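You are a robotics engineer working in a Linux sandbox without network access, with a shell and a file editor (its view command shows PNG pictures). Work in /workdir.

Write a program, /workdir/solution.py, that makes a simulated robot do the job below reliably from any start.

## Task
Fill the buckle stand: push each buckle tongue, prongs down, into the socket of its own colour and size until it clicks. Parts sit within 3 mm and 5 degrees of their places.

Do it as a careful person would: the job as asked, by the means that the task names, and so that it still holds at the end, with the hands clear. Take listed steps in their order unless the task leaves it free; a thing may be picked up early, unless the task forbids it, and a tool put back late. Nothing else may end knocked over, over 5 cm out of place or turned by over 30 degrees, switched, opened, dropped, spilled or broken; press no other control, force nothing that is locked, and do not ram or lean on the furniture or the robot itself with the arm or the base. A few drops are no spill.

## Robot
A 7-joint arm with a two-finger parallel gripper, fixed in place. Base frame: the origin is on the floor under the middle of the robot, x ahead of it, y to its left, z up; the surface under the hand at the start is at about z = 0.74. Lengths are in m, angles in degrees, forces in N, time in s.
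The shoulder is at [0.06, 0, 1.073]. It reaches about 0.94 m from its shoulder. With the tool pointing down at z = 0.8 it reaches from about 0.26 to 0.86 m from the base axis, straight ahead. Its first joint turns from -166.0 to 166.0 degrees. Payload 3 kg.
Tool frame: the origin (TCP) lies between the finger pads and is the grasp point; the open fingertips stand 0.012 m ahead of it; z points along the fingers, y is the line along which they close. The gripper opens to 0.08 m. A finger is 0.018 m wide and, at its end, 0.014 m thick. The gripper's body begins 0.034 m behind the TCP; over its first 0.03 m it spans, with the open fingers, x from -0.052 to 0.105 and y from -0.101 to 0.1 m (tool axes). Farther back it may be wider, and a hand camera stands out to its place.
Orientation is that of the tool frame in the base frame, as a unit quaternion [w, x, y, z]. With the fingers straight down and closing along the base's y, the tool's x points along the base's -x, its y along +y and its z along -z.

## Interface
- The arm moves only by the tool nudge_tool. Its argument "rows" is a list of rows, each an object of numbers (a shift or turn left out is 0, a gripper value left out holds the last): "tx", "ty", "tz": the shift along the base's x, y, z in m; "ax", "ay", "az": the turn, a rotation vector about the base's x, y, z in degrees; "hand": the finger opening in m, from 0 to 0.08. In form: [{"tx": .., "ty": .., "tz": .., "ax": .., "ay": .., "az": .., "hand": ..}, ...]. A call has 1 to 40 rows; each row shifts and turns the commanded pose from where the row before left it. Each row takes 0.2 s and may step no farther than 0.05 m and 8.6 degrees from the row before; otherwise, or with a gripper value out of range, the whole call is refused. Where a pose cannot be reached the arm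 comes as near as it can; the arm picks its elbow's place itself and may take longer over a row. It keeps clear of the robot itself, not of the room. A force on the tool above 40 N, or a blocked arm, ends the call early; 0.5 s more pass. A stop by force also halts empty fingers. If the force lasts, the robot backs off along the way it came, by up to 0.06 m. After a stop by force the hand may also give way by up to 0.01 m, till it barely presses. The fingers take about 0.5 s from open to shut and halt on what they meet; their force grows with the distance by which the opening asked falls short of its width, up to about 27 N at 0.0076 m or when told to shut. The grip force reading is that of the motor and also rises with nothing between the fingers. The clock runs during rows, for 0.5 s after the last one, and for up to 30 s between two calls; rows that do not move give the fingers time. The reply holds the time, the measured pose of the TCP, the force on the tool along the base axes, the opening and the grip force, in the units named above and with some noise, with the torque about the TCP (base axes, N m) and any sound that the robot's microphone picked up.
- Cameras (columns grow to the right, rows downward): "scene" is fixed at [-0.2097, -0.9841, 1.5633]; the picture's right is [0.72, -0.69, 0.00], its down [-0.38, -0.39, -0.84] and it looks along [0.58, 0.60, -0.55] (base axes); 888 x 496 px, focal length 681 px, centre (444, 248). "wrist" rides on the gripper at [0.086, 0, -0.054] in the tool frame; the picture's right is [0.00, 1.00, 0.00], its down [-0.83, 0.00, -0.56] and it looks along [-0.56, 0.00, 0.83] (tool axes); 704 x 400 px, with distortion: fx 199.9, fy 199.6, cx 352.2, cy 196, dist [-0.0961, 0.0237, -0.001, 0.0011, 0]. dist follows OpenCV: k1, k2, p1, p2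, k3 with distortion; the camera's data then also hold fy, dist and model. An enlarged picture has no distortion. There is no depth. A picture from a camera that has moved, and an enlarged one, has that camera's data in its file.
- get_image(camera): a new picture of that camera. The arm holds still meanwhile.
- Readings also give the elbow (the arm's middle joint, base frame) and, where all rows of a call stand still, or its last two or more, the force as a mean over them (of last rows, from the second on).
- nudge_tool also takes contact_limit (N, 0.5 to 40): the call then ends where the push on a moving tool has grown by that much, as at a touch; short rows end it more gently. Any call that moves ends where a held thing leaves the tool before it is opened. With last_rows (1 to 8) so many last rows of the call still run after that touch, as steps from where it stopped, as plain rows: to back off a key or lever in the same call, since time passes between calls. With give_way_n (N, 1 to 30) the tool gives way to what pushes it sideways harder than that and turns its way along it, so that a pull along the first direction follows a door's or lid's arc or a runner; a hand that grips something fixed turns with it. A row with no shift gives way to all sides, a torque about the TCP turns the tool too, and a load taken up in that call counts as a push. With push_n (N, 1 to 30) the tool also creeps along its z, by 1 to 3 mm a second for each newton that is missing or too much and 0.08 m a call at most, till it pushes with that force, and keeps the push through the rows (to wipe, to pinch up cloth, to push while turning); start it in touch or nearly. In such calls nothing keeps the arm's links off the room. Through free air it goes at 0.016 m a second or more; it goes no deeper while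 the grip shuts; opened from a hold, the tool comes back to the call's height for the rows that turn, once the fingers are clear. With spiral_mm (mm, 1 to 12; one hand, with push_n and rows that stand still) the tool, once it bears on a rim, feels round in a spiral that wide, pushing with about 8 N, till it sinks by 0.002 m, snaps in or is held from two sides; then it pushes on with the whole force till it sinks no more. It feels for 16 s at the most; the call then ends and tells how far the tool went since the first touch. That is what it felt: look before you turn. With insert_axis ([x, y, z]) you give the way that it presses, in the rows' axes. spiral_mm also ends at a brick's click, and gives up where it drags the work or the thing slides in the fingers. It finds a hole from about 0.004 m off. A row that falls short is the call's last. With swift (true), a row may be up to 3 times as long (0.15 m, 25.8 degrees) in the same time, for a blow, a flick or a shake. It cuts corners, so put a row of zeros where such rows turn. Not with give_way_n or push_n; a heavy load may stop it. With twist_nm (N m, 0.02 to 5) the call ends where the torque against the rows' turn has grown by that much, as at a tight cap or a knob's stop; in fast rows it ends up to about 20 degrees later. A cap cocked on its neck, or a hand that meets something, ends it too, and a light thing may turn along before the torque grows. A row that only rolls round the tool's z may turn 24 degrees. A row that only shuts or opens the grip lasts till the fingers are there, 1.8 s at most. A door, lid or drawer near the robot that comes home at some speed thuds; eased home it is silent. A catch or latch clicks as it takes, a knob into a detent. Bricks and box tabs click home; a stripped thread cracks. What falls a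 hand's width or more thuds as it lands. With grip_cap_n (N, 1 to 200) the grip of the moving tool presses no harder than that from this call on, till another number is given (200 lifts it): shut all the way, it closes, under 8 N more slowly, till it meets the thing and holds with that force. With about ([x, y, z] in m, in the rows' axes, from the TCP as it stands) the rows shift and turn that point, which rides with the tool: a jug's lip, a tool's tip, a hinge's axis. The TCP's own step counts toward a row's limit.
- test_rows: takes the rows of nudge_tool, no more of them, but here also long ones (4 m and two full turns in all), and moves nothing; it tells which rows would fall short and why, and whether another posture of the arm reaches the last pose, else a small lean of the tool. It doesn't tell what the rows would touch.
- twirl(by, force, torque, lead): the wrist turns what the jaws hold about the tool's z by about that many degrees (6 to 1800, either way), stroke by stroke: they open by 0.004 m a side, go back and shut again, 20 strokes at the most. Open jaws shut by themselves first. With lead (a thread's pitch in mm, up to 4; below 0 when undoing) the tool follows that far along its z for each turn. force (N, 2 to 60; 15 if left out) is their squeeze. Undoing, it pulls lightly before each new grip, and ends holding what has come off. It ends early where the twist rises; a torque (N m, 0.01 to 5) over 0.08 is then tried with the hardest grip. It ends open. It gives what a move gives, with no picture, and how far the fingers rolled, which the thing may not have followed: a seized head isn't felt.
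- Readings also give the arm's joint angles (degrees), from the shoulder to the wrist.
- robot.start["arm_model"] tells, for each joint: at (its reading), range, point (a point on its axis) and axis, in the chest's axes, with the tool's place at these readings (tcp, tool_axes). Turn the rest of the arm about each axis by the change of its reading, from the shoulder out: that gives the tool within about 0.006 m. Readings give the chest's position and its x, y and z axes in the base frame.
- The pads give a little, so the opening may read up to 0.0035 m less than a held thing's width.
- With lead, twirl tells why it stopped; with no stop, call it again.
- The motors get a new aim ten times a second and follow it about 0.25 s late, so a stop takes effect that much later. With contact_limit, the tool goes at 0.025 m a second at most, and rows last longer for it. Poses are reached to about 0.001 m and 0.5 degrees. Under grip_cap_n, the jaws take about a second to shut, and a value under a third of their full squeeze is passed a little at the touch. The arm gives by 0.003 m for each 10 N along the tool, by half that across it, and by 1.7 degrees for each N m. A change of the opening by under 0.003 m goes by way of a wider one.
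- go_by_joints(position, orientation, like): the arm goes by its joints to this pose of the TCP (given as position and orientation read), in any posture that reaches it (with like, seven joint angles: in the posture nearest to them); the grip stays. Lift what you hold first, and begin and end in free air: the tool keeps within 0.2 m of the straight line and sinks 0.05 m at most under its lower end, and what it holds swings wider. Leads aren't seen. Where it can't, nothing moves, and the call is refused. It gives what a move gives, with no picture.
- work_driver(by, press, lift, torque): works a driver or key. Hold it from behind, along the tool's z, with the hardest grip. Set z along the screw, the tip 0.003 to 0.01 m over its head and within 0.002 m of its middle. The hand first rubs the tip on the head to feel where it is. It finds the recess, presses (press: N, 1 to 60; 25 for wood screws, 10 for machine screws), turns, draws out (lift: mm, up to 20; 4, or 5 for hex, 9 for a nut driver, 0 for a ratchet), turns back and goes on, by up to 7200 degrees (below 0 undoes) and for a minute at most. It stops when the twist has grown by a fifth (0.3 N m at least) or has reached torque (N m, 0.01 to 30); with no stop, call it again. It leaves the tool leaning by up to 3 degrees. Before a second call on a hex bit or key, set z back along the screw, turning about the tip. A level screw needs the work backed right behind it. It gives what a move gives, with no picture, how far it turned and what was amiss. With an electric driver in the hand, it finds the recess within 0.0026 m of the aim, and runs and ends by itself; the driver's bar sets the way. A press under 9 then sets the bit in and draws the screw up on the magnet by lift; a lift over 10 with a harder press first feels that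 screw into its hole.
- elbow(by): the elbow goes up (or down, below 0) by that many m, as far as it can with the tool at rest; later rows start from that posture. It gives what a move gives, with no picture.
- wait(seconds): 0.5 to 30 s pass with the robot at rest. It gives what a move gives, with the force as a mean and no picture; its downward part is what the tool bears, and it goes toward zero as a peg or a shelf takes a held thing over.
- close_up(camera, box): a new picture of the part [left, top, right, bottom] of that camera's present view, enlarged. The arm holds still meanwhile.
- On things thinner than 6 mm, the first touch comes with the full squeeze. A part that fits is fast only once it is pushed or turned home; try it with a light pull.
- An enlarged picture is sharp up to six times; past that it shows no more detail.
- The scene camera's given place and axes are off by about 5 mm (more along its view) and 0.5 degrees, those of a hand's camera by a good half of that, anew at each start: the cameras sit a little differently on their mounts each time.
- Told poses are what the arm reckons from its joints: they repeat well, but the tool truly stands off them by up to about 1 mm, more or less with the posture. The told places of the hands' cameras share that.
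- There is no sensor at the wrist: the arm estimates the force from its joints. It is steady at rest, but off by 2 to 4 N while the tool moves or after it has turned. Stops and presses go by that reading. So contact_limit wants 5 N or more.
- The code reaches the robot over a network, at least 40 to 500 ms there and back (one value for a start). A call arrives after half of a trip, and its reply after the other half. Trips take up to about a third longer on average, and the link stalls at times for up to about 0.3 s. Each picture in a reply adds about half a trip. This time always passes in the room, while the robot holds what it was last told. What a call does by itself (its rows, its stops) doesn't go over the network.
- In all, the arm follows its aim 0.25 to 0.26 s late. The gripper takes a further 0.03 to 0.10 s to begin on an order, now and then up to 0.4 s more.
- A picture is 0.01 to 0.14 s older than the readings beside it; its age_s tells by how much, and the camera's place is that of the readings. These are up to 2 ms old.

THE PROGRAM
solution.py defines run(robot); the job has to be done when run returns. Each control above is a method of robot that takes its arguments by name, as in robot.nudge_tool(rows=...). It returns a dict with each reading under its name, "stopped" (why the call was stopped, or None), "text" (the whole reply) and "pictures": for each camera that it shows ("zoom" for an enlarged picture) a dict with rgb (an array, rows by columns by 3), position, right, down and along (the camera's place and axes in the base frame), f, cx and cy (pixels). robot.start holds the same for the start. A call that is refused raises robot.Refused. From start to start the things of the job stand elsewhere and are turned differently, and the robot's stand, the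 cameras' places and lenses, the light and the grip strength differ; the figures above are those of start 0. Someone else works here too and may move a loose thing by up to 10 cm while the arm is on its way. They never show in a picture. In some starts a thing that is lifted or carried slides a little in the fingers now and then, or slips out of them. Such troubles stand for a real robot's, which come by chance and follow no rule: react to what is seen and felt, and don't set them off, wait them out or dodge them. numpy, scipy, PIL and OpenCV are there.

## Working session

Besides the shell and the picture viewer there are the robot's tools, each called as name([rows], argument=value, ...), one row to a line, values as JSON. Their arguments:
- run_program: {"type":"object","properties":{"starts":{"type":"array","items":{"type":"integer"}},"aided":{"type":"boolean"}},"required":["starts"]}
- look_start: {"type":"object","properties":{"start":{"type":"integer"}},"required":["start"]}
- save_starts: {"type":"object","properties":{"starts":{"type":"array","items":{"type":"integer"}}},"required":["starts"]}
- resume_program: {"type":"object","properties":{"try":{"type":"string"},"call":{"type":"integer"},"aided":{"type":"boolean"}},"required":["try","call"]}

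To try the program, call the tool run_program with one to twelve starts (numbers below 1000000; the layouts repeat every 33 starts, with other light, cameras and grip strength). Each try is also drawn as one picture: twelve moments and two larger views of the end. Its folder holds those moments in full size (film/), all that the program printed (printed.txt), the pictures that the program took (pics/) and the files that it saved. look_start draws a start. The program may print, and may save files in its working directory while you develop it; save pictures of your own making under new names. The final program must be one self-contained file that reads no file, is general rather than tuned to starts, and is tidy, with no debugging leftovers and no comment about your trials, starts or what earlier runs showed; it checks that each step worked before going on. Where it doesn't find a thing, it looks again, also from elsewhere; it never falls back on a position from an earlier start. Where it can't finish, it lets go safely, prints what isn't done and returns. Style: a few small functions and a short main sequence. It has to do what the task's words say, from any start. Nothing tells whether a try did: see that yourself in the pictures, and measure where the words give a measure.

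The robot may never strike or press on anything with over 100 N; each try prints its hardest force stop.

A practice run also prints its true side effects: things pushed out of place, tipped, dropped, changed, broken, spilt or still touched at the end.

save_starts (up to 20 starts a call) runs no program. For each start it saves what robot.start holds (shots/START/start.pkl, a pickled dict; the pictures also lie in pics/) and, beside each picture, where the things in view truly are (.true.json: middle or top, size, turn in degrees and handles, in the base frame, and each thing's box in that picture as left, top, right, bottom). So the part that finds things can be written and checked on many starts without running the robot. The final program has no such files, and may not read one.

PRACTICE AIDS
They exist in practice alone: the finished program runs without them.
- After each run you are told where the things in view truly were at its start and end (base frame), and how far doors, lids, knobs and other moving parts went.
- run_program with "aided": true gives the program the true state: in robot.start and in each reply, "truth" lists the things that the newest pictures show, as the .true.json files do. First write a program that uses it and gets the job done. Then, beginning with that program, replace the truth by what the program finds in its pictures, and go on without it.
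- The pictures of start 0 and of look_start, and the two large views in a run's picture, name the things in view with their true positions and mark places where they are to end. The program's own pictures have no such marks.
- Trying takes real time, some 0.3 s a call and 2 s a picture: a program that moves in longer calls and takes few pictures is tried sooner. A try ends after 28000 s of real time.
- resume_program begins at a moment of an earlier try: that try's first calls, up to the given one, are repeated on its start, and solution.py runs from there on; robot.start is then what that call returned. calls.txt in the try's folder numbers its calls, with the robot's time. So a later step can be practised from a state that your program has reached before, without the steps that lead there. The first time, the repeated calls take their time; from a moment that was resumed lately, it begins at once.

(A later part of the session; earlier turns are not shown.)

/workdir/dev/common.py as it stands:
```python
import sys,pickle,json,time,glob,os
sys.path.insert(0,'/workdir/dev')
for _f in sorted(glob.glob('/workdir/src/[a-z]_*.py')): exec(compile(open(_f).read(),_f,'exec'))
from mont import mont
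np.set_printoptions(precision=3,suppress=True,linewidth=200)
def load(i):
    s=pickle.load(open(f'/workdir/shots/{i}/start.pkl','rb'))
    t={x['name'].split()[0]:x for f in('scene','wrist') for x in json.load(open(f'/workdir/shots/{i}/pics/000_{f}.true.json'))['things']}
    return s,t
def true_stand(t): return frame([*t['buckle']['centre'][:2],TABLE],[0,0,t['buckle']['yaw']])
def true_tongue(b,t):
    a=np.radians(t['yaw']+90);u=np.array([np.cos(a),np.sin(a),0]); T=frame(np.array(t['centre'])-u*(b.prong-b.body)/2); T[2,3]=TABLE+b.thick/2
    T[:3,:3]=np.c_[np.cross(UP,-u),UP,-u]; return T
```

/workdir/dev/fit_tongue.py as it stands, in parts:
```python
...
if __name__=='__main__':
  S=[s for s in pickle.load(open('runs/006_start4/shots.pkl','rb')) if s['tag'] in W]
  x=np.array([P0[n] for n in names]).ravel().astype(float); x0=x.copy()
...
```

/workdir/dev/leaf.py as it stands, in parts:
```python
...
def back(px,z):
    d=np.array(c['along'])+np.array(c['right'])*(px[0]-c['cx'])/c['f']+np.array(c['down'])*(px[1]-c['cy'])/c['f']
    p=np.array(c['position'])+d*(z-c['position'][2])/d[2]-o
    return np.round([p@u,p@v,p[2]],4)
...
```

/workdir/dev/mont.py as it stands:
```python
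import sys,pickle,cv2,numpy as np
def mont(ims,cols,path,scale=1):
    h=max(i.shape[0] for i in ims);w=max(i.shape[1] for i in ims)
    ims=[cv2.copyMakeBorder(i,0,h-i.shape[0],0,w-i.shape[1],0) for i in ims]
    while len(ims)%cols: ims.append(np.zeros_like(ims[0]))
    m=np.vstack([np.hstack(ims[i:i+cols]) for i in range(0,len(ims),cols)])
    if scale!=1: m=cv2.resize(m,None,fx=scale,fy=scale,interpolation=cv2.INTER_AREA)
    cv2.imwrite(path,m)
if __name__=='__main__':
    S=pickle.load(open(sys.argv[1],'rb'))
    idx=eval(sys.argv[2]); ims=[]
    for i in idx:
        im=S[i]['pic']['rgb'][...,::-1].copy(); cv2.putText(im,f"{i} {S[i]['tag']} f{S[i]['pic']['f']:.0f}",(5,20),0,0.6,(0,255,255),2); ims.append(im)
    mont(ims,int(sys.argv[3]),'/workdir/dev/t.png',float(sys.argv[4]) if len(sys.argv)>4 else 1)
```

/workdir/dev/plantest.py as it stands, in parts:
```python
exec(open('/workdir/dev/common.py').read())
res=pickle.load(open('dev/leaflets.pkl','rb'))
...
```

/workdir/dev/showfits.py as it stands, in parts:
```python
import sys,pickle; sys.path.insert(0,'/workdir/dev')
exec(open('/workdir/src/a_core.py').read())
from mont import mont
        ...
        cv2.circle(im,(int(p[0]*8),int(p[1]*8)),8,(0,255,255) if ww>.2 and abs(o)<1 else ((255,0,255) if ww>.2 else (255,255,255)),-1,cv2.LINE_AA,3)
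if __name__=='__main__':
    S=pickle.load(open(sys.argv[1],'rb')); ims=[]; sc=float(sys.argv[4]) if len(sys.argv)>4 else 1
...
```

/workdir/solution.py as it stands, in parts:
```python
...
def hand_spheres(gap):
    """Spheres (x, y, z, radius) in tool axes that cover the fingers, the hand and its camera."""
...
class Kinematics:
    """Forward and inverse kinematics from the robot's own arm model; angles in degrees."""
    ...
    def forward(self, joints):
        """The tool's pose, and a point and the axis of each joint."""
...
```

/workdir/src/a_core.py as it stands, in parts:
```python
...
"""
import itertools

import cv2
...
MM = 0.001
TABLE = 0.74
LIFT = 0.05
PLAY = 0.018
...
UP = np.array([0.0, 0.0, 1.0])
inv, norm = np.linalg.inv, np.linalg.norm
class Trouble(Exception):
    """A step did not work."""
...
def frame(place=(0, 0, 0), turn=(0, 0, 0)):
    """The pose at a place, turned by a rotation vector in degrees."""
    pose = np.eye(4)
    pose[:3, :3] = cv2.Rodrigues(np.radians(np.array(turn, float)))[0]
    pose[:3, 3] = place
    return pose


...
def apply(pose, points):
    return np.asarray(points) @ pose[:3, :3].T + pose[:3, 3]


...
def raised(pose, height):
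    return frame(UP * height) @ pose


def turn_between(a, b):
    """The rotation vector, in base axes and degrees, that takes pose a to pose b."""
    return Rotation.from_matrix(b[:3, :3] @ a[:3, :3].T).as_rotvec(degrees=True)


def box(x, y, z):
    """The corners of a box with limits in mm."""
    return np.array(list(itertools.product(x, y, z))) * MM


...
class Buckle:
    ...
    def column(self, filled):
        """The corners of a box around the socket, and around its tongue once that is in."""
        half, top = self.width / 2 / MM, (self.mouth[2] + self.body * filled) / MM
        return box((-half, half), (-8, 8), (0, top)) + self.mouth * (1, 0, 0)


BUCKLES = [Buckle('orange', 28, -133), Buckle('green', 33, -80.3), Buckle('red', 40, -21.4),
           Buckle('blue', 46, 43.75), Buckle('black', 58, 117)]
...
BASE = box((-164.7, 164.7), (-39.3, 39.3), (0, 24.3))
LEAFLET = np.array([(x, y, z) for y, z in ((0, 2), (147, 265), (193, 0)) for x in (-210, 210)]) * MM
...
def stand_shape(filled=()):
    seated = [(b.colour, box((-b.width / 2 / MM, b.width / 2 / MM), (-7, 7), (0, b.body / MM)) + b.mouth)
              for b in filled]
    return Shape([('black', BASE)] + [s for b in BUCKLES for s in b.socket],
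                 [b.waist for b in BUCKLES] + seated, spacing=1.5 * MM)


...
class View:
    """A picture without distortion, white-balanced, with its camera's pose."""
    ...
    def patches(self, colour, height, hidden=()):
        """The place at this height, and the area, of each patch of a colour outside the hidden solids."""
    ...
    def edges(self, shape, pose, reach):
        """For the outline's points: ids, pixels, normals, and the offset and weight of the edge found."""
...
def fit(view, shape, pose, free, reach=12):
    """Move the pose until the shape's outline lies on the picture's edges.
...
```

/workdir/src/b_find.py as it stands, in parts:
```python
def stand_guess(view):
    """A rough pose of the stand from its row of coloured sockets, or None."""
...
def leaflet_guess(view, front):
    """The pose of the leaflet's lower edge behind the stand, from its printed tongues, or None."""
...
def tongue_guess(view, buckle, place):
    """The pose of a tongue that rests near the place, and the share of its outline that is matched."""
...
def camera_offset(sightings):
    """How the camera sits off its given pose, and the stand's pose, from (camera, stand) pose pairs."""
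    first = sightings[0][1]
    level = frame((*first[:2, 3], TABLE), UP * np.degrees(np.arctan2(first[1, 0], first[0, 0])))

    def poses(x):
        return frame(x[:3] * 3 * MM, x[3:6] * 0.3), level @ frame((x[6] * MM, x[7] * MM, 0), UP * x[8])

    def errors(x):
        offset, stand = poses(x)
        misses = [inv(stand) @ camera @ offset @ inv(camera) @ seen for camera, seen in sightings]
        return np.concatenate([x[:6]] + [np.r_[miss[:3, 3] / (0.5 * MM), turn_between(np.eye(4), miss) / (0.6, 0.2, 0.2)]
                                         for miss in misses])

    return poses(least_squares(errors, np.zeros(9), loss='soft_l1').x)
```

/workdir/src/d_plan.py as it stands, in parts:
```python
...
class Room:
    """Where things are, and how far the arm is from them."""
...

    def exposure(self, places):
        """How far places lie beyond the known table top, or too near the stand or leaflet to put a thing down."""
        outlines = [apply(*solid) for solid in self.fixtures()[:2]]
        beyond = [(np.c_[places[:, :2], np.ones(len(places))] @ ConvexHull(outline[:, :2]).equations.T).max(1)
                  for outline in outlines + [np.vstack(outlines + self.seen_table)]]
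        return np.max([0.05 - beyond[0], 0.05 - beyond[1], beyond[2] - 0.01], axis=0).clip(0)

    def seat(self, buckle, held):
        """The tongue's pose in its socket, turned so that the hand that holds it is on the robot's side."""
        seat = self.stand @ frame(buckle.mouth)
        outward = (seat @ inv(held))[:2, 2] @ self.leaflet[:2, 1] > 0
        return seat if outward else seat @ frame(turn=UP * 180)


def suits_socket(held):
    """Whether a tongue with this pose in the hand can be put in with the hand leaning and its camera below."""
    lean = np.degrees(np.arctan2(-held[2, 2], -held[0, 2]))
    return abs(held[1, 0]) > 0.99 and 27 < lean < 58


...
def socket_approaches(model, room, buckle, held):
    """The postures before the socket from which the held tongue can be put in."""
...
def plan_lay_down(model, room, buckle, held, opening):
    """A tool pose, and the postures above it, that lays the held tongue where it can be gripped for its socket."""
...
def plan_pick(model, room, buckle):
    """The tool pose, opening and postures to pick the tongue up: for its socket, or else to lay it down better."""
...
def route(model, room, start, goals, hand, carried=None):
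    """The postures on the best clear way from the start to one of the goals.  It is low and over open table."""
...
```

View /workdir/dev/t.png

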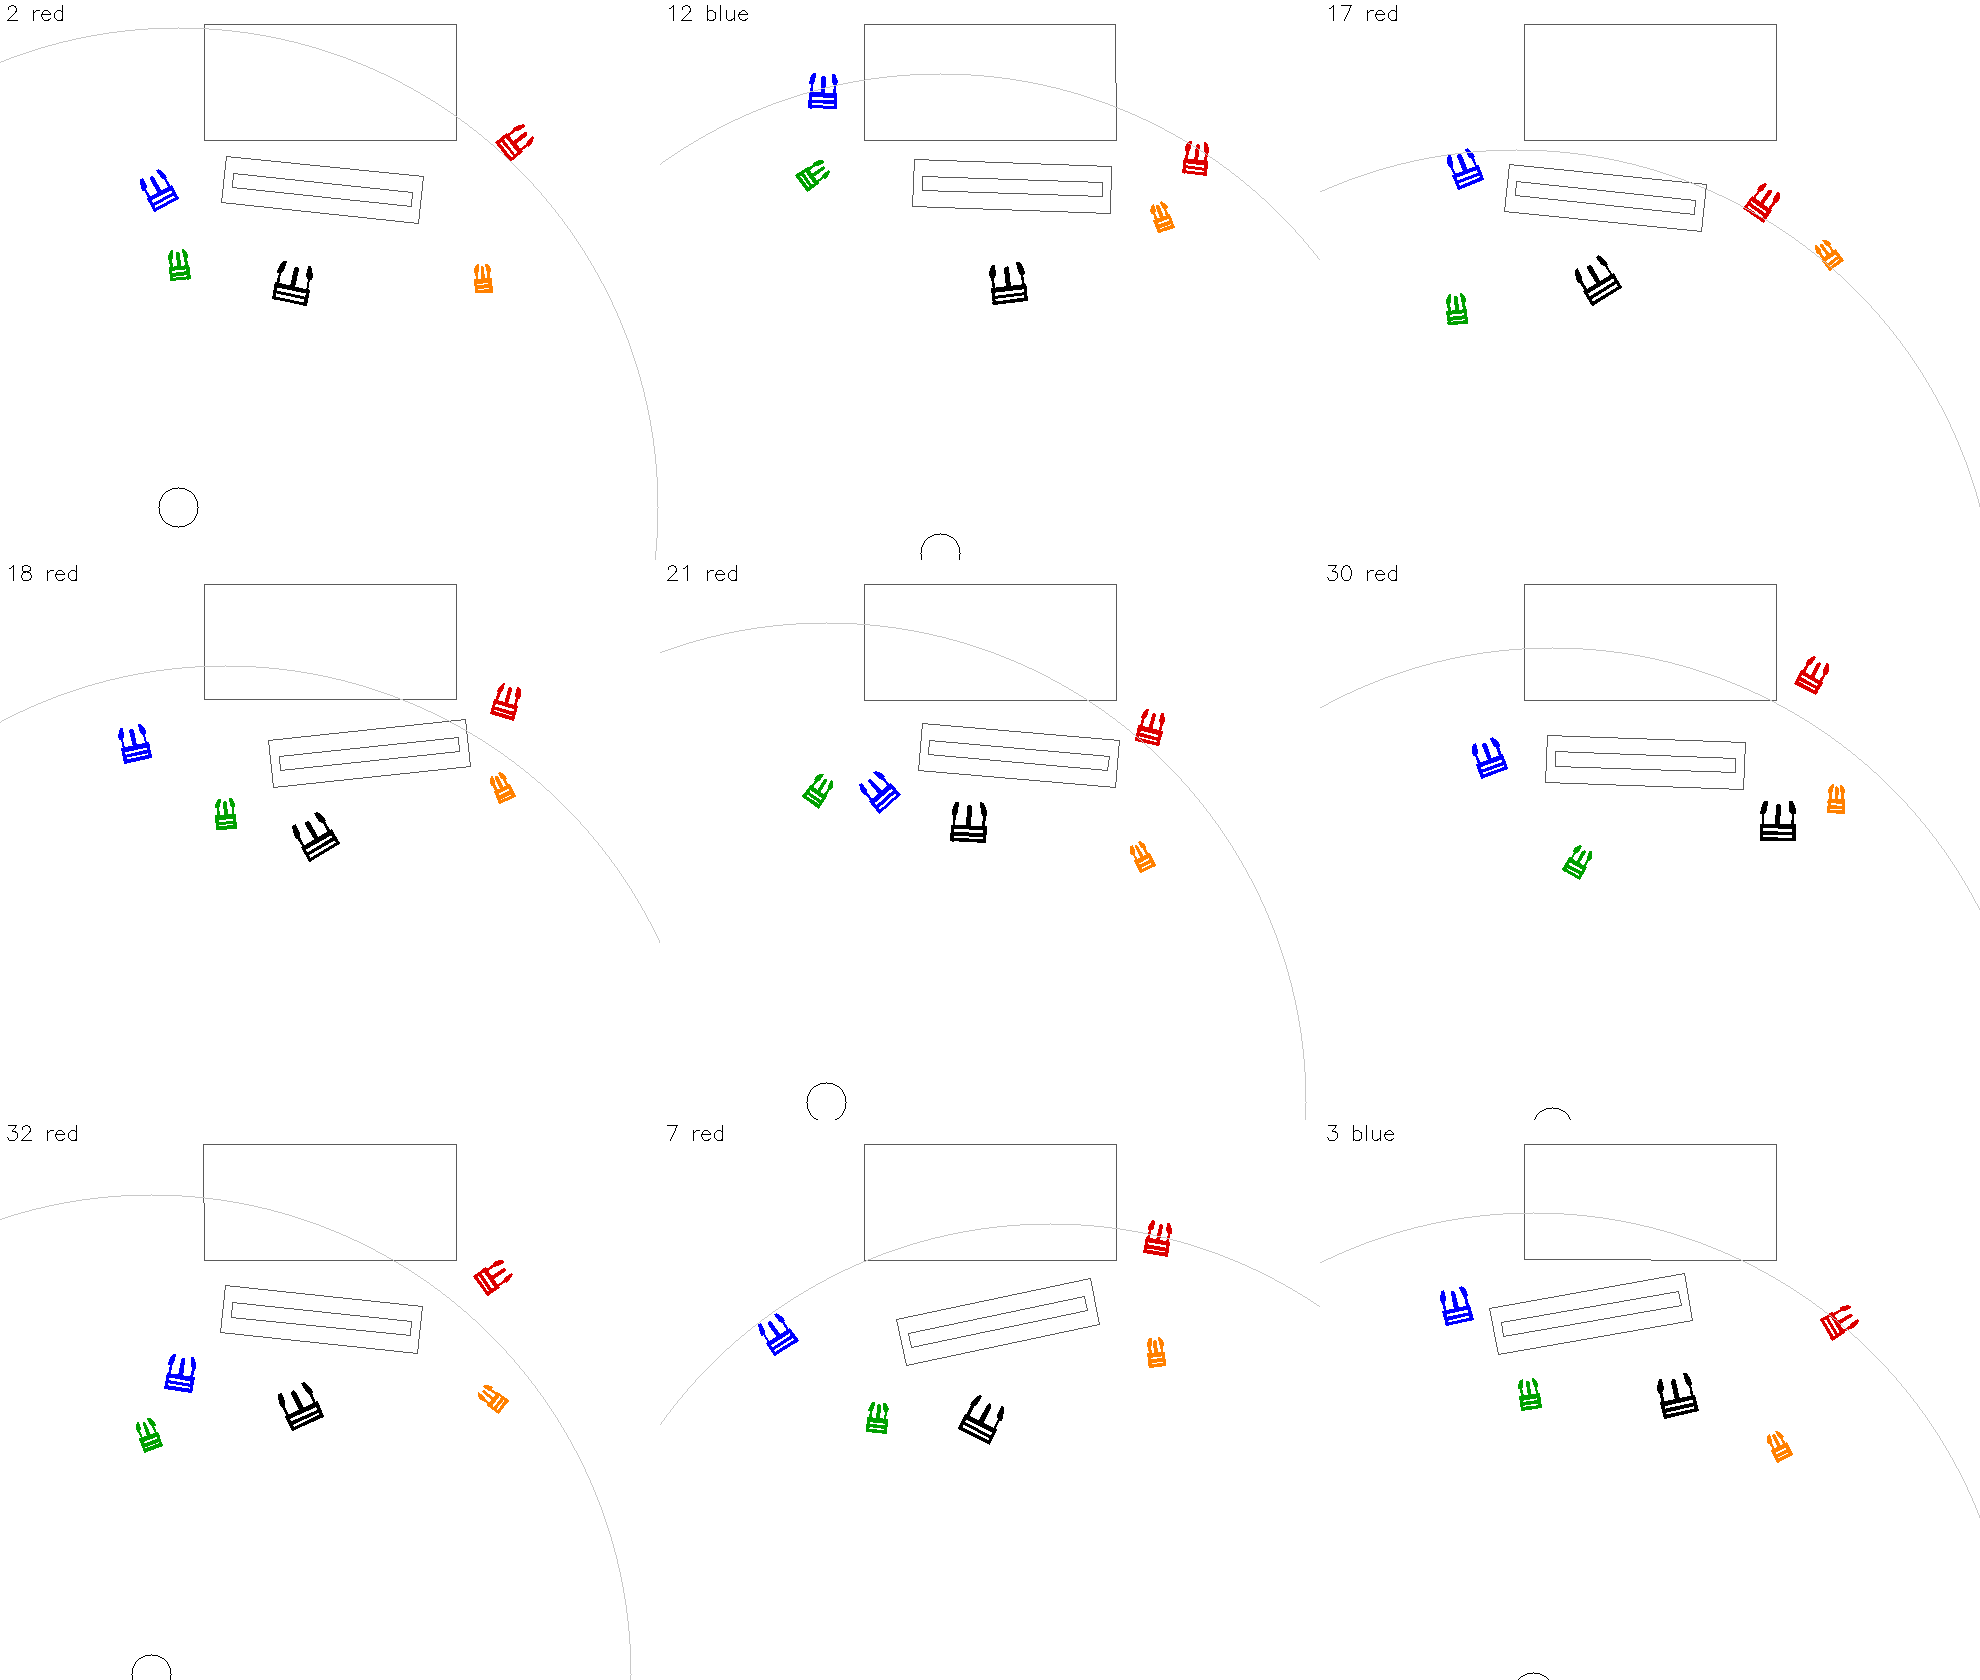

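```bash
cd /workdir && cat > src/e_robot.py <<'E'
# ---------------------------------------------------------------- the robot

class Arm:
    """The robot's controls and cameras, its latest readings, and the pose in the hand of what it holds."""

    def __init__(self, robot):
        self.robot, self.model, self.held = robot, Kinematics(robot.start), None
        self.note(robot.start)
        self.aim, self.offsets = self.pose, {'wrist': np.eye(4), 'scene': np.eye(4)}
        self.mount = inv(self.pose) @ View(robot.start['pictures']['wrist']).pose

    def note(self, reply):
        self.pose = frame(reply['position'])
        self.pose[:3, :3] = Rotation.from_quat(np.roll(reply['orientation'], -1)).as_matrix()
        self.joints, self.gap = np.array(reply['joint angles']), reply['finger_gap']
        self.force, self.sound = np.array(reply['contact_force']), reply['text'].partition('heard:')[2]

    def call(self, control, **arguments):
        """Use a control, and check that what was held is still there."""
        try:
            reply = getattr(self.robot, control)(**arguments)
        except self.robot.Refused as refusal:
            raise Trouble(f'the robot refused: {refusal}')
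        self.note(reply)
        if reply['stopped']:
            self.aim = self.pose
        if self.held is not None and self.gap < 0.006:
            self.held = None
            raise Trouble('the tongue is not in the fingers')
        return reply

    def move(self, goal, step=0.03, **limits):
        """Go straight to a tool pose.  Returns whether nothing stopped the move."""
        shift, turn = (goal - self.aim)[:3, 3], turn_between(self.aim, goal)
        count = int(np.clip(np.ceil(max(norm(shift) / step, norm(turn) / 6)), 1, 40))
        row = dict(zip(('tx', 'ty', 'tz', 'ax', 'ay', 'az'), (np.r_[shift, turn] / count).tolist()))
        self.aim = goal
        return not self.call('nudge_tool', rows=[row] * count, **limits)['stopped']

    def grip(self, opening):
        self.held = None
        self.call('nudge_tool', rows=[{'hand': min(float(opening), 0.08)}])

    def swing(self, joints):
        """Go to a posture."""
        goal = self.model.forward(joints[None])[0][0]
        turn = np.roll(Rotation.from_matrix(goal[:3, :3]).as_quat(), 1)
        reply = self.call('go_by_joints', position=goal[:3, 3].tolist(), orientation=turn.tolist(), like=joints.tolist())
        if reply['stopped']:
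            raise Trouble(f"the arm was stopped: {reply['stopped']}")
        self.aim = goal

    def travel(self, room, postures, carried=None):
        """Go by a clear way to one of the postures."""
        hand = hand_spheres(self.gap)
        if carried:
            hand = np.vstack([hand, [*apply(self.held, carried.middle), 0.035]])
        for joints in route(self.model, room, self.joints, postures, hand, carried):
            self.swing(joints)

    def look(self, camera, points=None):
        """A view through a camera, enlarged around the points if there are any."""
        lens = self.robot.start['pictures'][camera]
        size = np.array(lens['rgb'].shape[1::-1])
        corners = np.r_[0, 0, size]
        if points is not None:
            eye = (self.pose @ self.mount if camera == 'wrist' else View(lens).pose) @ self.offsets[camera]
            matrix = np.array([[lens['f'], 0, lens['cx']], [0, lens.get('fy', lens['f']), lens['cy']], [0, 0, 1]])
            pixels = cv2.projectPoints(apply(inv(eye), points), np.zeros(3), np.zeros(3), matrix, lens.get('dist'))[0]
            corners = np.r_[(pixels.min(0)[0] - 12).clip(0, size - 40), (pixels.max(0)[0] + 12).clip(40, size)]
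        picture = self.call('close_up', camera=camera, box=corners.tolist())['pictures']['zoom']
        return View(picture, self.offsets[camera])


E
cat > src/f_job.py <<'E'
# ---------------------------------------------------------------- looking round

def find_fixtures(arm):
    """The stand and the leaflet.  If they aren't seen, the arm swings out of the way and it looks again."""
    home = arm.joints
    for swing, camera in itertools.product((0, 30, -30), ('scene', 'wrist')):
        if abs(arm.joints[0] - home[0] - swing) > 5:
            arm.swing(home + np.eye(7)[0] * swing)
        view = arm.look(camera)
        stand = stand_guess(view)
        if stand is not None:
            stand = fit(view, stand_shape(), stand, (10, 10, 1, 0.1, 0.1, 4), view.pixels(stand[:3, 3], 0.012))[0]
            close = arm.look(camera, apply(stand, stand_shape().corners))
            stand, score = fit(close, stand_shape(), stand, (10, 10, 10, 0.4, 0.4, 3), close.pixels(stand[:3, 3], 0.006))
            leaflet = leaflet_guess(view, stand @ frame(turn=UP * 180 * (stand[:3, 1] @ stand[:3, 3] < 0)))
            if score > 0.5 and leaflet is not None:
                return camera, view.pose, stand, leaflet
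    raise Trouble('the stand and its leaflet were not found')


def lookout(arm, room, across, turn):
    """Go where the hand camera overlooks the table in front of the stand."""
    tool = room.leaflet @ frame((across, -0.16, 0.2), UP * (turn - 90)) @ frame(turn=(180, 0, 0))
    arm.travel(room, arm.model.postures(tool))


def survey(arm):
    """Find the stand, the leaflet and the tongues, and true up both cameras on the stand."""
    camera, eye, seen, leaflet = find_fixtures(arm)
    stand = level(seen)
    room, sightings = Room(stand, level(stand @ inv(seen) @ leaflet)), []
    for across, turn in ((-0.05, -35), (0, 0), (0.05, 35)):
        lookout(arm, room, across, turn)
        view, pose = arm.look('wrist', apply(stand, stand_shape().corners)), stand
        for reach in (0.02, 0.004):
            pose, score = fit(view, stand_shape(), pose, (10, 10, 5, 0.4, 0.4, 2), view.pixels(stand[:3, 3], reach))
        if score > 0.5:
            sightings.append((view.pose, pose))
    if not sightings:
        raise Trouble('the hand camera does not see the stand')
    arm.offsets['wrist'], room.stand = camera_offset(sightings)
    room.leaflet = level(room.stand @ inv(seen) @ leaflet)
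    if camera == 'scene':
        arm.offsets['scene'] = inv(eye) @ room.stand @ inv(seen) @ eye
    for camera in ('wrist', 'scene'):
        spot_tongues(arm, room, camera)
    return room


def spot_tongues(arm, room, camera, wanted=None):
    """Look once, and measure the wanted tongue and any that lies where none was known.  Returns whether it was seen."""
    view, found = arm.look(camera), False
    for buckle in [b for b in BUCKLES if b not in room.filled]:
        hidden = [apply(room.leaflet, LEAFLET), apply(room.stand, buckle.column(False))]
        hidden += [apply(room.stand, BASE)] * (buckle.colour == 'black')
        known = apply(room.loose[buckle], buckle.middle) if buckle in room.loose else room.stand[:3, 3]
        places = [place for place, area in view.patches(buckle.colour, TABLE + buckle.thick / 2, hidden)
                  if 0.15 < area / buckle.width / (buckle.body + buckle.prong) < 3 and room.on_table(place)]
        for place in sorted(places, key=lambda place: norm(place - known))[:3]:
            if buckle is not wanted and buckle in room.loose and norm(place - known) < 0.02:
                break
            pose, score = tongue_guess(arm.look(camera, place + box((-40, 40), (-40, 40), (0,))), buckle, place)
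            if score > 0.5:
                room.loose[buckle], found = pose, found or buckle is wanted
                room.seen_table.append(apply(pose, buckle.tongue.corners))
                break
    return found


def find_tongue(arm, room, buckle):
    """Measure where a tongue lies, looking from other places if need be."""
    if any(spot_tongues(arm, room, camera, buckle) for camera in ('wrist', 'scene')):
        return
    arm.grip(0.08)
    for across, turn in ((0, 0), (-0.2, 30), (0.2, -30), (-0.2, -60), (0.2, 60)):
        with contextlib.suppress(Trouble):
            lookout(arm, room, across, turn)
            if any(spot_tongues(arm, room, camera, buckle) for camera in ('wrist', 'scene')):
                return
    raise Trouble('the tongue was not found')


def measure_held(arm, buckle):
    """Measure the tongue's pose in the hand, where it may have slid or turned between the pads."""
    view = arm.look('wrist', apply(arm.pose @ arm.held, buckle.tongue.corners * 1.15))
    best, best_score = None, 0.5
    for turn, x, z in itertools.product((0, 15, -15, 30, -30), (0, 0.007, -0.007), (0, 0.007, -0.007)):
        guess = arm.pose @ frame((x, 0, z), (0, turn, 0)) @ arm.held
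        pose, score = fit(view, buckle.tongue, guess, (4, 4, 4, 6, 3, 3), view.pixels(guess[:3, 3], 3 * MM))
        if score > best_score:
            best, best_score = pose, score
        if best_score > 0.8:
            break
    if best is None:
        raise Trouble('the tongue cannot be made out in the hand')
    arm.held = inv(arm.pose) @ best


def measure_stand(arm, room, buckle):
    """Measure the stand around one socket."""
    view = arm.look('wrist', apply(room.stand, box((-100, 100), (-30, 30), (20, 80)) + buckle.mouth * (1, 0, 0)))
    reach = view.pixels(apply(room.stand, buckle.mouth), 2.5 * MM)
    pose, score = fit(view, stand_shape(room.filled), room.stand, (3, 3, 1, 0.1, 0.1, 1), reach)
    if score < 0.45:
        raise Trouble('the stand is not where it was')
    room.stand = pose


# ---------------------------------------------------------------- the job

def pick(arm, room, buckle):
    """Pick a tongue up, once it has been seen from right above to lie where the grasp was planned."""
    find_tongue(arm, room, buckle)
    for _ in range(5):
        planned = room.loose[buckle]
        tool, opening, postures = plan_pick(arm.model, room, buckle)
        if abs(arm.gap - min(opening, 0.08)) > 0.003:
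            arm.grip(opening)
        arm.travel(room, postures)
        find_tongue(arm, room, buckle)
        change = level(room.loose[buckle] @ inv(planned), 0)
        if near(change @ tool, tool, 0.003, 4) and near(raised(tool, LIFT), arm.pose, 0.005, 3):
            break
    else:
        raise Trouble('the tongue keeps moving')
    tool = change @ tool
    arm.move(raised(tool, 0.025))
    if not arm.move(tool, 0.004, contact_limit=8) and not near(arm.pose, tool, 0.003, 3):
        raise Trouble('the hand touched something on its way down')
    arm.grip(0)
    if arm.gap < 0.006:
        raise Trouble('the fingers shut on nothing')
    place = apply(room.loose[buckle], buckle.middle)
    pose, score = tongue_guess(arm.look('wrist', place + box((-35, 35), (-35, 35), (0,))), buckle, place)
    arm.held = inv(arm.pose) @ (pose if score > 0.5 else room.loose[buckle])
    arm.move(raised(tool, LIFT))
    measure_held(arm, buckle)


def let_go(arm, room, buckle):
    """Lay a held tongue down where it is easy to pick up, and lift the empty hand clear."""
    if arm.held is not None:
        opening = arm.gap + PLAY
        tool, postures = plan_lay_down(arm.model, room, buckle, arm.held, opening)
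        arm.travel(room, postures, buckle)
        arm.move(raised(tool, 0.012))
        arm.move(raised(tool, -0.003), 0.002, contact_limit=6)
        room.loose[buckle] = arm.pose @ arm.held
        arm.grip(opening)
    if arm.pose[2, 3] < TABLE + LIFT:
        arm.grip(max(arm.gap, buckle.width))
        arm.move(raised(arm.pose, LIFT))


def align(arm, room, buckle):
    """Bring the prongs just above the socket.  Returns the tool pose at which the tongue is home."""
    for _ in range(5):
        measure_held(arm, buckle)
        measure_stand(arm, room, buckle)
        if not suits_socket(arm.held):
            raise Trouble('the tongue has turned in the fingers')
        home = room.seat(buckle, arm.held) @ inv(arm.held)
        hover = raised(home, buckle.prong + 0.006)
        if near(arm.pose, hover, 0.002, 1.5):
            return home
        arm.move(hover)
    raise Trouble('the tongue does not settle over its socket')


def enter(arm, room, buckle, home):
    """Feel the prongs into the socket's mouth."""
    for aside in (0, 0.8, -0.8, 1.6, -1.6):
        line = frame(room.stand[:3, 1] * aside * MM) @ home
        arm.move(raised(line, buckle.prong + 0.003))
        arm.move(raised(line, buckle.prong - 0.012), 0.002, contact_limit=7)
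        if arm.pose[2, 3] < home[2, 3] + buckle.prong - 0.006:
            return line
    raise Trouble('the prongs do not go in')


def press(arm, line):
    """Push the tongue down by stages.  Returns whether it clicked."""
    for depth in np.arange(0.002, 0.02, 0.004):
        arm.move(raised(line, -depth), 0.003, contact_limit=25)
        if 'snap' in arm.sound or 'click' in arm.sound:
            return True
        if arm.force[2] > 28:
            break
    return False


def insert(arm, room, buckle):
    """Put the held tongue into its socket until it clicks, and draw the hand back."""
    arm.travel(room, socket_approaches(arm.model, room, buckle, arm.held), buckle)
    home = align(arm, room, buckle)
    try:
        if not press(arm, enter(arm, room, buckle, home)):
            raise Trouble('there was no click')
    except Trouble:
        arm.move(raised(home, buckle.prong + 0.015), 0.005, contact_limit=10)
        raise
    arm.move(arm.pose)
    arm.grip(buckle.width + 0.008)
    room.filled.append(buckle)
    del room.loose[buckle]
    arm.move(frame(-0.05 * home[:3, 2]) @ arm.pose)


def fill(arm, room, buckle, attempts):
    """Bring one tongue into its socket, by way of a better place on the table if need be."""
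    for _ in range(attempts):
        if buckle not in room.filled:
            try:
                pick(arm, room, buckle)
                if socket_approaches(arm.model, room, buckle, arm.held):
                    insert(arm, room, buckle)
            except Trouble as trouble:
                print(f'{buckle.colour} tongue: {trouble}')
            let_go(arm, room, buckle)


def run(robot):
    arm, filled = Arm(robot), []
    try:
        room = survey(arm)
        filled = room.filled
        for buckle in BUCKLES * 2:
            fill(arm, room, buckle, 4)
        lookout(arm, room, 0, 0)
    except Trouble as trouble:
        print(f'Stopped: {trouble}')
    missing = [buckle.colour for buckle in BUCKLES if buckle not in filled]
    print(f"Not done: the tongues in {', '.join(missing)} are not home." if missing else 'All five tongues are home.')
E
python - <<'E'
import re
p='/workdir/src/a_core.py'; s=open(p).read()
s=s.replace("import itertools\n","import contextlib\nimport itertools\n")
s=s.replace('''def box(x, y, z):''','''def near(a, b, distance, angle):
    return norm((a - b)[:3, 3]) < distance and norm(turn_between(a, b)) < angle


def level(pose, height=TABLE):
    """The pose without its tilt, at this height."""
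    return frame((*pose[:2, 3], height), UP * np.degrees(np.arctan2(pose[1, 0], pose[0, 0])))


def box(x, y, z):''')
open(p,'w').write(s)
p='/workdir/src/b_find.py'; s=open(p).read()
s=s.replace('''    first = sightings[0][1]
    level = frame((*first[:2, 3], TABLE), UP * np.degrees(np.arctan2(first[1, 0], first[0, 0])))

''','''
''').replace("level @ frame((x[6]","level(sightings[0][1]) @ frame((x[6]")
open(p,'w').write(s)
p='/workdir/src/d_plan.py'; s=open(p).read()
s=s.replace('''    def exposure(self''','''    def on_table(self, place):
        x, y, _ = apply(inv(self.leaflet), place)
        return abs(x) < 0.7 and -0.4 < y < 0.22

    def exposure(self''')
open(p,'w').write(s)
E
cat > dev/hook.py <<'E'


# ======== development hook
import pickle, sys, time, traceback
np.set_printoptions(precision=4, suppress=True, linewidth=220)
SHOTS, TRUTH, NCALL = [], {}, [0]
_call, _look, _fit, _run, _tg, _mh = Arm.call, Arm.look, fit, run, tongue_guess, measure_held
def _who(n=2): 
    f=sys._getframe(n); names=[]
    while f and f.f_code.co_name not in('run','_run'):
        if f.f_code.co_name[0] not in '<_': names.append(f.f_code.co_name)
        f=f.f_back
    return '/'.join(names[::-1])
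def _true_tongue(b,t):
    a=np.radians(t['yaw']+90);u=np.array([np.cos(a),np.sin(a),0]); T=frame(np.array(t['centre'])-u*(b.prong-b.body)/2); T[:3,:3]=np.c_[np.cross(UP,-u),UP,-u]; return T
def _c(self, control, **a):
    NCALL[0]+=1; t0=time.time(); r=None
    class Spy:
        Refused=self.robot.Refused; start=self.robot.start
        def __getattr__(_,n):
            def f(**k):
                nonlocal r
                r=getattr(real,n)(**k); return r
            return f
    real=self.robot; self.robot=Spy(); aim=self.aim
    try: return _call(self, control, **a)
    finally:
        self.robot=real
        if r is None: print(NCALL[0],'REFUSED',control,a)
        else:
            for t in r.get('truth') or []: TRUTH[t['name'].split()[0]]=t
            if control!='close_up':
                what=(f"{len(a['rows'])}x"+str({k:round(v,4) for k,v in a['rows'][0].items() if abs(v)>(5e-5 if k[0]=='t' else .05) or k=='hand'})+str({k:v for k,v in a.items() if k!='rows'} or '')) if 'rows' in a else str(np.round(a.get('like',0)).astype(int))
                if control=='go_by_joints': aim=frame(a['position'])
                extra=[l for l in r['text'].split('\n') if l.split(':')[0] not in('clock','position','orientation','contact_force','torque','finger_gap','grip_force','joint angles','elbow','chest position','chest axes','mean force') and 'joints allow' not in l]
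                print(f"{NCALL[0]:3d} t{r['clock']:.0f} {_who()} {what} p{self.pose[:3,3]} e{((self.pose-aim)[:3,3]*1e3).round(1)} F{self.force} g{self.gap} q{self.joints.round().astype(int)}",r['stopped'] or '',extra or '')
def _l(self, camera, points=None):
    v=_look(self, camera, points); v.shot=dict(tag=f'{NCALL[0]} {camera} {_who()}',pic={**v.picture,'rgb':cv2.imencode('.png',v.picture['rgb'])[1]},offset=self.offsets[camera],fits=[],T=self.pose,held=self.held,gap=self.gap,truth=dict(TRUTH),points=points); SHOTS.append(v.shot); return v
def _name(shape): return next((b.colour for b in BUCKLES if b.tongue is shape),'stand')
def _f(view, shape, pose, free, reach=12):
    P,s=_fit(view, shape, pose, free, reach)
    if sys._getframe(1).f_code.co_name!='tongue_guess':
        view.shot['fits'].append((_name(shape),P,s,pose)); D=inv(pose)@P
        if len(view.shot['fits'])<4: print(f"   {view.shot['tag']} fit {_name(shape)} {s:.2f} moved {(D[:3,3]*1e3).round(1)} {turn_between(np.eye(4),D).round(1)}")
    return P,s
def _t(view,b,place):
    P,s=_tg(view,b,place); view.shot['fits'].append((b.colour,P,s,place)); t=TRUTH.get(b.colour)
    print(f"   {view.shot['tag']} guess {b.colour} {s:.2f} at {apply(P,b.middle)} up {P[2,:3].round(2)} yaw {np.degrees(np.arctan2(-P[1,2],-P[0,2]))-90:.1f}", f"true {t['centre']} {t['yaw']} {t['tilt']}" if t else '')
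    return P,s
def _m(arm,b):
    _mh(arm,b); H=arm.held; f=SHOTS[-1]['fits']
    print(f"   held {(H[:3,3]*1e3).round(1)} lean {np.degrees(np.arctan2(-H[2,2],-H[0,2])):.1f} x {H[:3,0].round(3)} tries {len(f)} best {max(x[2] for x in f):.2f}")
Arm.call, Arm.look, fit, tongue_guess, measure_held = _c, _l, _f, _t, _m
_survey=survey
def survey(arm):
    room=_survey(arm); o=arm.offsets
    print('SURVEY wrist',(o['wrist'][:3,3]*1e3).round(1),turn_between(np.eye(4),o['wrist']).round(2),'stand',room.stand[:3,3],turn_between(np.eye(4),room.stand).round(1),'leaflet',room.leaflet[:3,3],'true',TRUTH.get('buckle'),[b.colour for b in room.loose]); pickle.dump((room.stand,room.leaflet,o),open('room.pkl','wb')); return room
def run(robot):
    try: _run(robot)
    except Exception: traceback.print_exc(file=sys.stdout)
    finally: pickle.dump(SHOTS,open('shots.pkl','wb'))
E
cat > dev/build.sh <<'E'
cd /workdir; cat src/[a-z]_*.py > solution.py; [ "$1" = final ] || cat dev/hook.py >> solution.py; python -m py_compile solution.py && rm -rf __pycache__; wc -l solution.py
E
cat > dev/show.py <<'E'
exec(open('/workdir/dev/common.py').read())
def shots(run):
    S=pickle.load(open(glob.glob(f'/workdir/runs/{run}*')[0]+'/shots.pkl','rb'))
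    for s in S: s['pic']['rgb']=cv2.imdecode(s['pic']['rgb'],1)
    return {int(s['tag'].split()[0]):s for s in S}
BK={b.colour:b for b in BUCKLES}
def drawfit(v,shape,pose,im,sc):
    ids,px,n,off,w=v.edges(shape,pose,2.5)
    for p,o,ww in zip(px*sc-.5,off,w):
        cv2.circle(im,(int(p[0]*8),int(p[1]*8)),8,(0,255,255) if ww>.2 and abs(o)<1.5 else ((255,0,255) if ww>.2 else (255,255,255)),-1,cv2.LINE_AA,3)
if __name__=='__main__':
    S=shots(sys.argv[1]); ims=[]; sc=float(sys.argv[4]) if len(sys.argv)>4 else 1
    for i in eval(sys.argv[2]):
        if i not in S: continue
        s=S[i]; v=View(s['pic'],s['offset']); k=704*sc/s['pic']['rgb'].shape[1]; im=cv2.resize(s['pic']['rgb'][...,::-1],None,fx=k,fy=k,interpolation=cv2.INTER_CUBIC); score=0
        if s['fits']:
            name,P,score,_=max(s['fits'],key=lambda f:f[2]); drawfit(v,stand_shape() if name=='stand' else BK[name].tongue,P,im,k)
        cv2.putText(im,f"{s['tag'][:60]} {score:.2f}",(5,16),0,0.5,(0,0,0),3); cv2.putText(im,f"{s['tag'][:60]} {score:.2f}",(5,16),0,0.5,(0,255,255),1); ims.append(im)
    mont(ims,int(sys.argv[3]),'/workdir/dev/t.png')
E
bash dev/build.sh
```

```text
945 solution.py
```

run_program(starts=[0], aided=true)

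```text
start 0: the program ran to its end; ended at 0 s after 1 calls; force stops 0; side effects: none; picture: runs/009_start0/film.png
truly, at the start (base frame, m): buckle stand middle [0.623, -0.315, 0.781], turned -91.0 degrees; orange buckle tongue middle [0.512, -0.464, 0.746], turned -72.0 degrees; green buckle tongue middle [0.586, 0.046, 0.746], turned -103.0 degrees; red buckle tongue middle [0.592, -0.586, 0.747], turned -121.0 degrees; blue buckle tongue middle [0.713, 0.017, 0.747], turned -51.0 degrees; black buckle tongue middle [0.476, -0.325, 0.748], turned -103.0 degrees
truly, at the end (base frame, m): buckle stand middle [0.623, -0.315, 0.781], turned -91.0 degrees; orange buckle tongue middle [0.512, -0.464, 0.746], turned -72.0 degrees; green buckle tongue middle [0.586, 0.046, 0.746], turned -103.0 degrees; red buckle tongue middle [0.592, -0.586, 0.747], turned -121.0 degrees; blue buckle tongue middle [0.713, 0.017, 0.747], turned -51.0 degrees; black buckle tongue middle [0.476, -0.325, 0.748], turned -103.0 degrees
Traceback (most recent call last):
  File "solution.py", line 943, in run
    try: _run(robot)
         ~~~~^^^^^^^
  File "solution.py", line 876, in run
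    room = survey(arm)
  File "solution.py", line 940, in survey
    room=_survey(arm); o=arm.offsets
  File "solution.py", line 680, in survey
    camera, eye, seen, leaflet = find_fixtures(arm)
                                 ~~~~~~~~~~~~~^^^^^
  File "solution.py", line 660, in find_fixtures
    view = arm.look(camera)
  File "solution.py", line 922, in _l
    v=_look(self, camera, points); v.shot=dict(tag=f'{NCALL[0]} {camera} {_who()}',pic={**v.picture,'rgb':cv2.imencode('.png',v.picture['rgb'])[1]},offset=self.offsets[camera],fits=[],T=self.pose,held=self.held,gap=self.gap,truth=dict(TRUTH),points=points); SHOTS.append(v.shot); return v
  File "solution.py", line 648, in look
    picture = self.call('close_up', camera=camera, box=corners.tolist())['pictures']['zoom']
              ~~~~~~~~~^^^^^^^^^^^^^^^^^^^^^^^^^^^^^^^^^^^^^^^^^^^^^^^^^
  File "solution.py", line 910, in _c
    try: return _call(self, control, **a)
                ~~~~~^^^^^^^^^^^^^^^^^^^^
  File "solution.py", line 601, in call
    self.note(reply)
    ~~~~~~~~~^^^^^^^
  File "solution.py", line 590, in note
    self.pose = frame(reply['position'])
                      ~~~~~^^^^^^^^^^^^
KeyError: 'position'
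```

```bash
cd /workdir && python - <<'E'
p='/workdir/src/e_robot.py'; s=open(p).read()
s=s.replace("""        picture = self.call('close_up', camera=camera, box=corners.tolist())['pictures']['zoom']
        return View(picture, self.offsets[camera])
""","""        view = View(self.robot.close_up(camera=camera, box=corners.tolist())['pictures']['zoom'], self.offsets[camera])
        if camera == 'wrist':
            self.pose = view.pose @ inv(self.mount @ self.offsets[camera])
        return view
""")
open(p,'w').write(s)
p='/workdir/dev/hook.py'; s=open(p).read()
a=s.index("def _c(self"); b=s.index("def _name(")
s=s[:a]+'''class _Spy:
    def __init__(s,real): s.real,s.Refused,s.start,s.last=real,real.Refused,real.start,None
    def __getattr__(s,n):
        def f(**k):
            NCALL[0]+=1; s.last=None; r=s.last=getattr(s.real,n)(**k)
            for t in r.get('truth') or []: TRUTH[t['name'].split()[0]]=t
            return r
        return f
def _c(self, control, **a):
    aim=self.aim
    try: return _call(self, control, **a)
    finally:
        r=self.robot.last
        if r is None: print(NCALL[0],'REFUSED',control,a)
        else:
            what=(f"{len(a['rows'])}x"+str({k:round(v,4) for k,v in a['rows'][0].items() if abs(v)>(5e-5 if k[0]=='t' else .05) or k=='hand'})+str({k:v for k,v in a.items() if k!='rows'} or '')).replace("'",'').replace(': ','') if 'rows' in a else str(np.round(a.get('like',0)).astype(int))
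            if control=='go_by_joints': aim=frame(a['position'])
            extra=[l for l in r['text'].split('\\n') if l.split(':')[0] not in('clock','position','orientation','contact_force','torque','finger_gap','grip_force','joint angles','elbow','chest position','chest axes','mean force') and 'joints allow' not in l]
            print(' '.join(f"{NCALL[0]:3d} t{r['clock']:.0f} {_who()} {what} p{self.pose[:3,3]} e{((self.pose-aim)[:3,3]*1e3).round(1)} F{self.force} g{self.gap} q{self.joints.round().astype(int)}".split()),r['stopped'] or '',extra or '')
def _l(self, camera, points=None):
    v=_look(self, camera, points); v.shot=dict(tag=f'{NCALL[0]} {camera} {_who()}',pic={**v.picture,'rgb':cv2.imencode('.png',v.picture['rgb'])[1]},offset=self.offsets[camera],fits=[],T=self.pose,held=self.held,gap=self.gap,truth=dict(TRUTH),points=points); SHOTS.append(v.shot); return v
'''+s[b:]
s=s.replace("try: _run(robot)","try: _run(_Spy(robot))").replace("names.append(f.f_code.co_name)","names.append(f.f_code.co_name[:6])").replace("not in('run','_run')","not in('run','_run','fill')")
open(p,'w').write(s)
E
bash dev/build.sh
```

```text
945 solution.py
```

run_program(starts=[0], aided=true)

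```text
start 0: the program ran to its end; ended at 1665 s after 1239 calls; force stops 0; side effects: none; picture: runs/010_start0/film.png
truly, at the start (base frame, m): buckle stand middle [0.623, -0.315, 0.781], turned -91.0 degrees; orange buckle tongue middle [0.512, -0.464, 0.746], turned -72.0 degrees; green buckle tongue middle [0.586, 0.046, 0.746], turned -103.0 degrees; red buckle tongue middle [0.592, -0.586, 0.747], turned -121.0 degrees; blue buckle tongue middle [0.713, 0.017, 0.747], turned -51.0 degrees; black buckle tongue middle [0.476, -0.325, 0.748], turned -103.0 degrees
truly, at the end (base frame, m): buckle stand middle [0.622, -0.315, 0.781], turned -91.0 degrees; orange buckle tongue middle [0.624, -0.182, 0.805], turned 90.0 degrees; green buckle tongue middle [0.601, 0.057, 0.746], turned -61.0 degrees; red buckle tongue middle [0.431, -0.449, 0.747], turned -91.0 degrees; blue buckle tongue middle [0.598, -0.092, 0.747], turned -151.0 degrees; black buckle tongue middle [0.621, -0.432, 0.817], turned 89.0 degrees; leaflet middle [0.79, -0.363, 0.873], turned -91.0 degrees
003, ay0.0509} p[ 0.6105 -0.4306 0.888 ] e[0.1 0. 0.5] F[ 2.8 3.4 -2.7] g0.0575 q[ -31 33 -10 107 88 29 -113]  
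   1227 wrist insert/align/measur fit black 0.81 moved [ 0.  -0.1  0. ] [ 0.1  0.  -0.1]
   held [ 9.6 -0.4 19.5] lean 45.3 x [ 0.  1. -0.] tries 1 best 0.81
   1228 wrist insert/align/measur fit stand 0.47 moved [-0.4  0.2 -0. ] [0.  0.1 0.2]
1229 t1648 insert/enter/move 1x{tx0.0005, ty0.0002, tz-0.0032, ax0.0778, ay-0.0979, az0.2698} p[ 0.6106 -0.4302 0.8839] e[-0.3 0.2 -0.4] F[ 3.1 2.2 -3.5] g0.0575 q[ -31 33 -9 106 88 29 -113]  
1230 t1650 insert/enter/move 8x{tz-0.0019}{contact_limit7} p[ 0.6099 -0.4308 0.8811] e[-1. -0.4 11.8] F[-1.7 1. 2.1] g0.0575 q[ -31 34 -9 106 89 30 -114] stopped in row 5: the force on the tool changed by as much as was asked; the commanded pose now lies on the row's line, as far along as the tool got ["stopped in row 5: the force on the tool changed by as much as was asked; the commanded pose now lies on the row's line, as far along as the tool got"]
1231 t1651 insert/enter/move 1x{tx0.0018, ty0.0004, tz0.0032, ax0.0768, ay-0.1006, az-0.0817} p[ 0.6132 -0.4297 0.8835] e[ 1.5 0.7 -0.8] F[-1. 0. 1.8] g0.0575 q[ -31 34 -9 106 88 29 -113]  
1232 t1653 insert/enter/move 8x{tz-0.0019}{contact_limit7} p[ 0.6125 -0.4312 0.8692] e[ 0.8 -0.8 -0.1] F[ 0.9 -2.9 -2.2] g0.0575 q[ -31 35 -9 105 90 29 -115]  
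1233 t1656 insert/press/move 10x{tz-0.0028}{contact_limit25} p[ 0.6123 -0.432 0.8426] e[ 0.6 -1.6 1.7] F[ 0.8 -5.2 4.8] g0.0575 q[ -32 38 -8 104 93 30 -118]  ['heard: snap']
1234 t1657 insert/move 1x{tx0.0006, ty-0.0016, tz0.0017, ax0.3259, ay-0.159} p[ 0.6123 -0.432 0.8426] e[0. 0. 0.] F[-2.8 -1.3 3.4] g0.0575 q[ -32 38 -8 104 93 30 -118]  
1235 t1658 insert/grip 1x{hand0.066} p[ 0.6133 -0.4318 0.8423] e[ 1. 0.2 -0.3] F[0.6 0.3 3.1] g0.0655 q[ -32 39 -8 104 93 29 -118]  
1236 t1660 insert/move 2x{tx-0.0171, ty0.0004, tz0.0176} p[ 0.5786 -0.4302 0.8766] e[ 0.4 0.9 -1.3] F[-2.5 0.6 0.7] g0.0655 q[ -33 31 -9 111 91 31 -118]  
1237 t1661 lookou/travel/swing [-35 26 -7 114 60 36 -91] p[ 0.5633 -0.4076 0.8978] e[ 0.2 -0.3 0.2] F[-0.3 -0.4 -0.1] g0.0655 q[-36 26 -7 114 61 36 -91]  
1238 t1663 lookou/travel/swing [-37 21 -4 115 30 41 -63] p[ 0.5475 -0.3839 0.9186] e[-0.5 0.3 -0.2] F[-0.1 -1.6 0.5] g0.0655 q[-37 21 -4 115 30 41 -64]  
1239 t1665 lookou/travel/swing [-38 17 0 116 0 47 -36] p[ 0.5329 -0.3607 0.9399] e[ 0. 0.5 -0.1] F[-0.1 -1. 0.6] g0.0655 q[-37 17 0 117 0 46 -37]  
Not done: the tongues in green, red, blue are not home.
```

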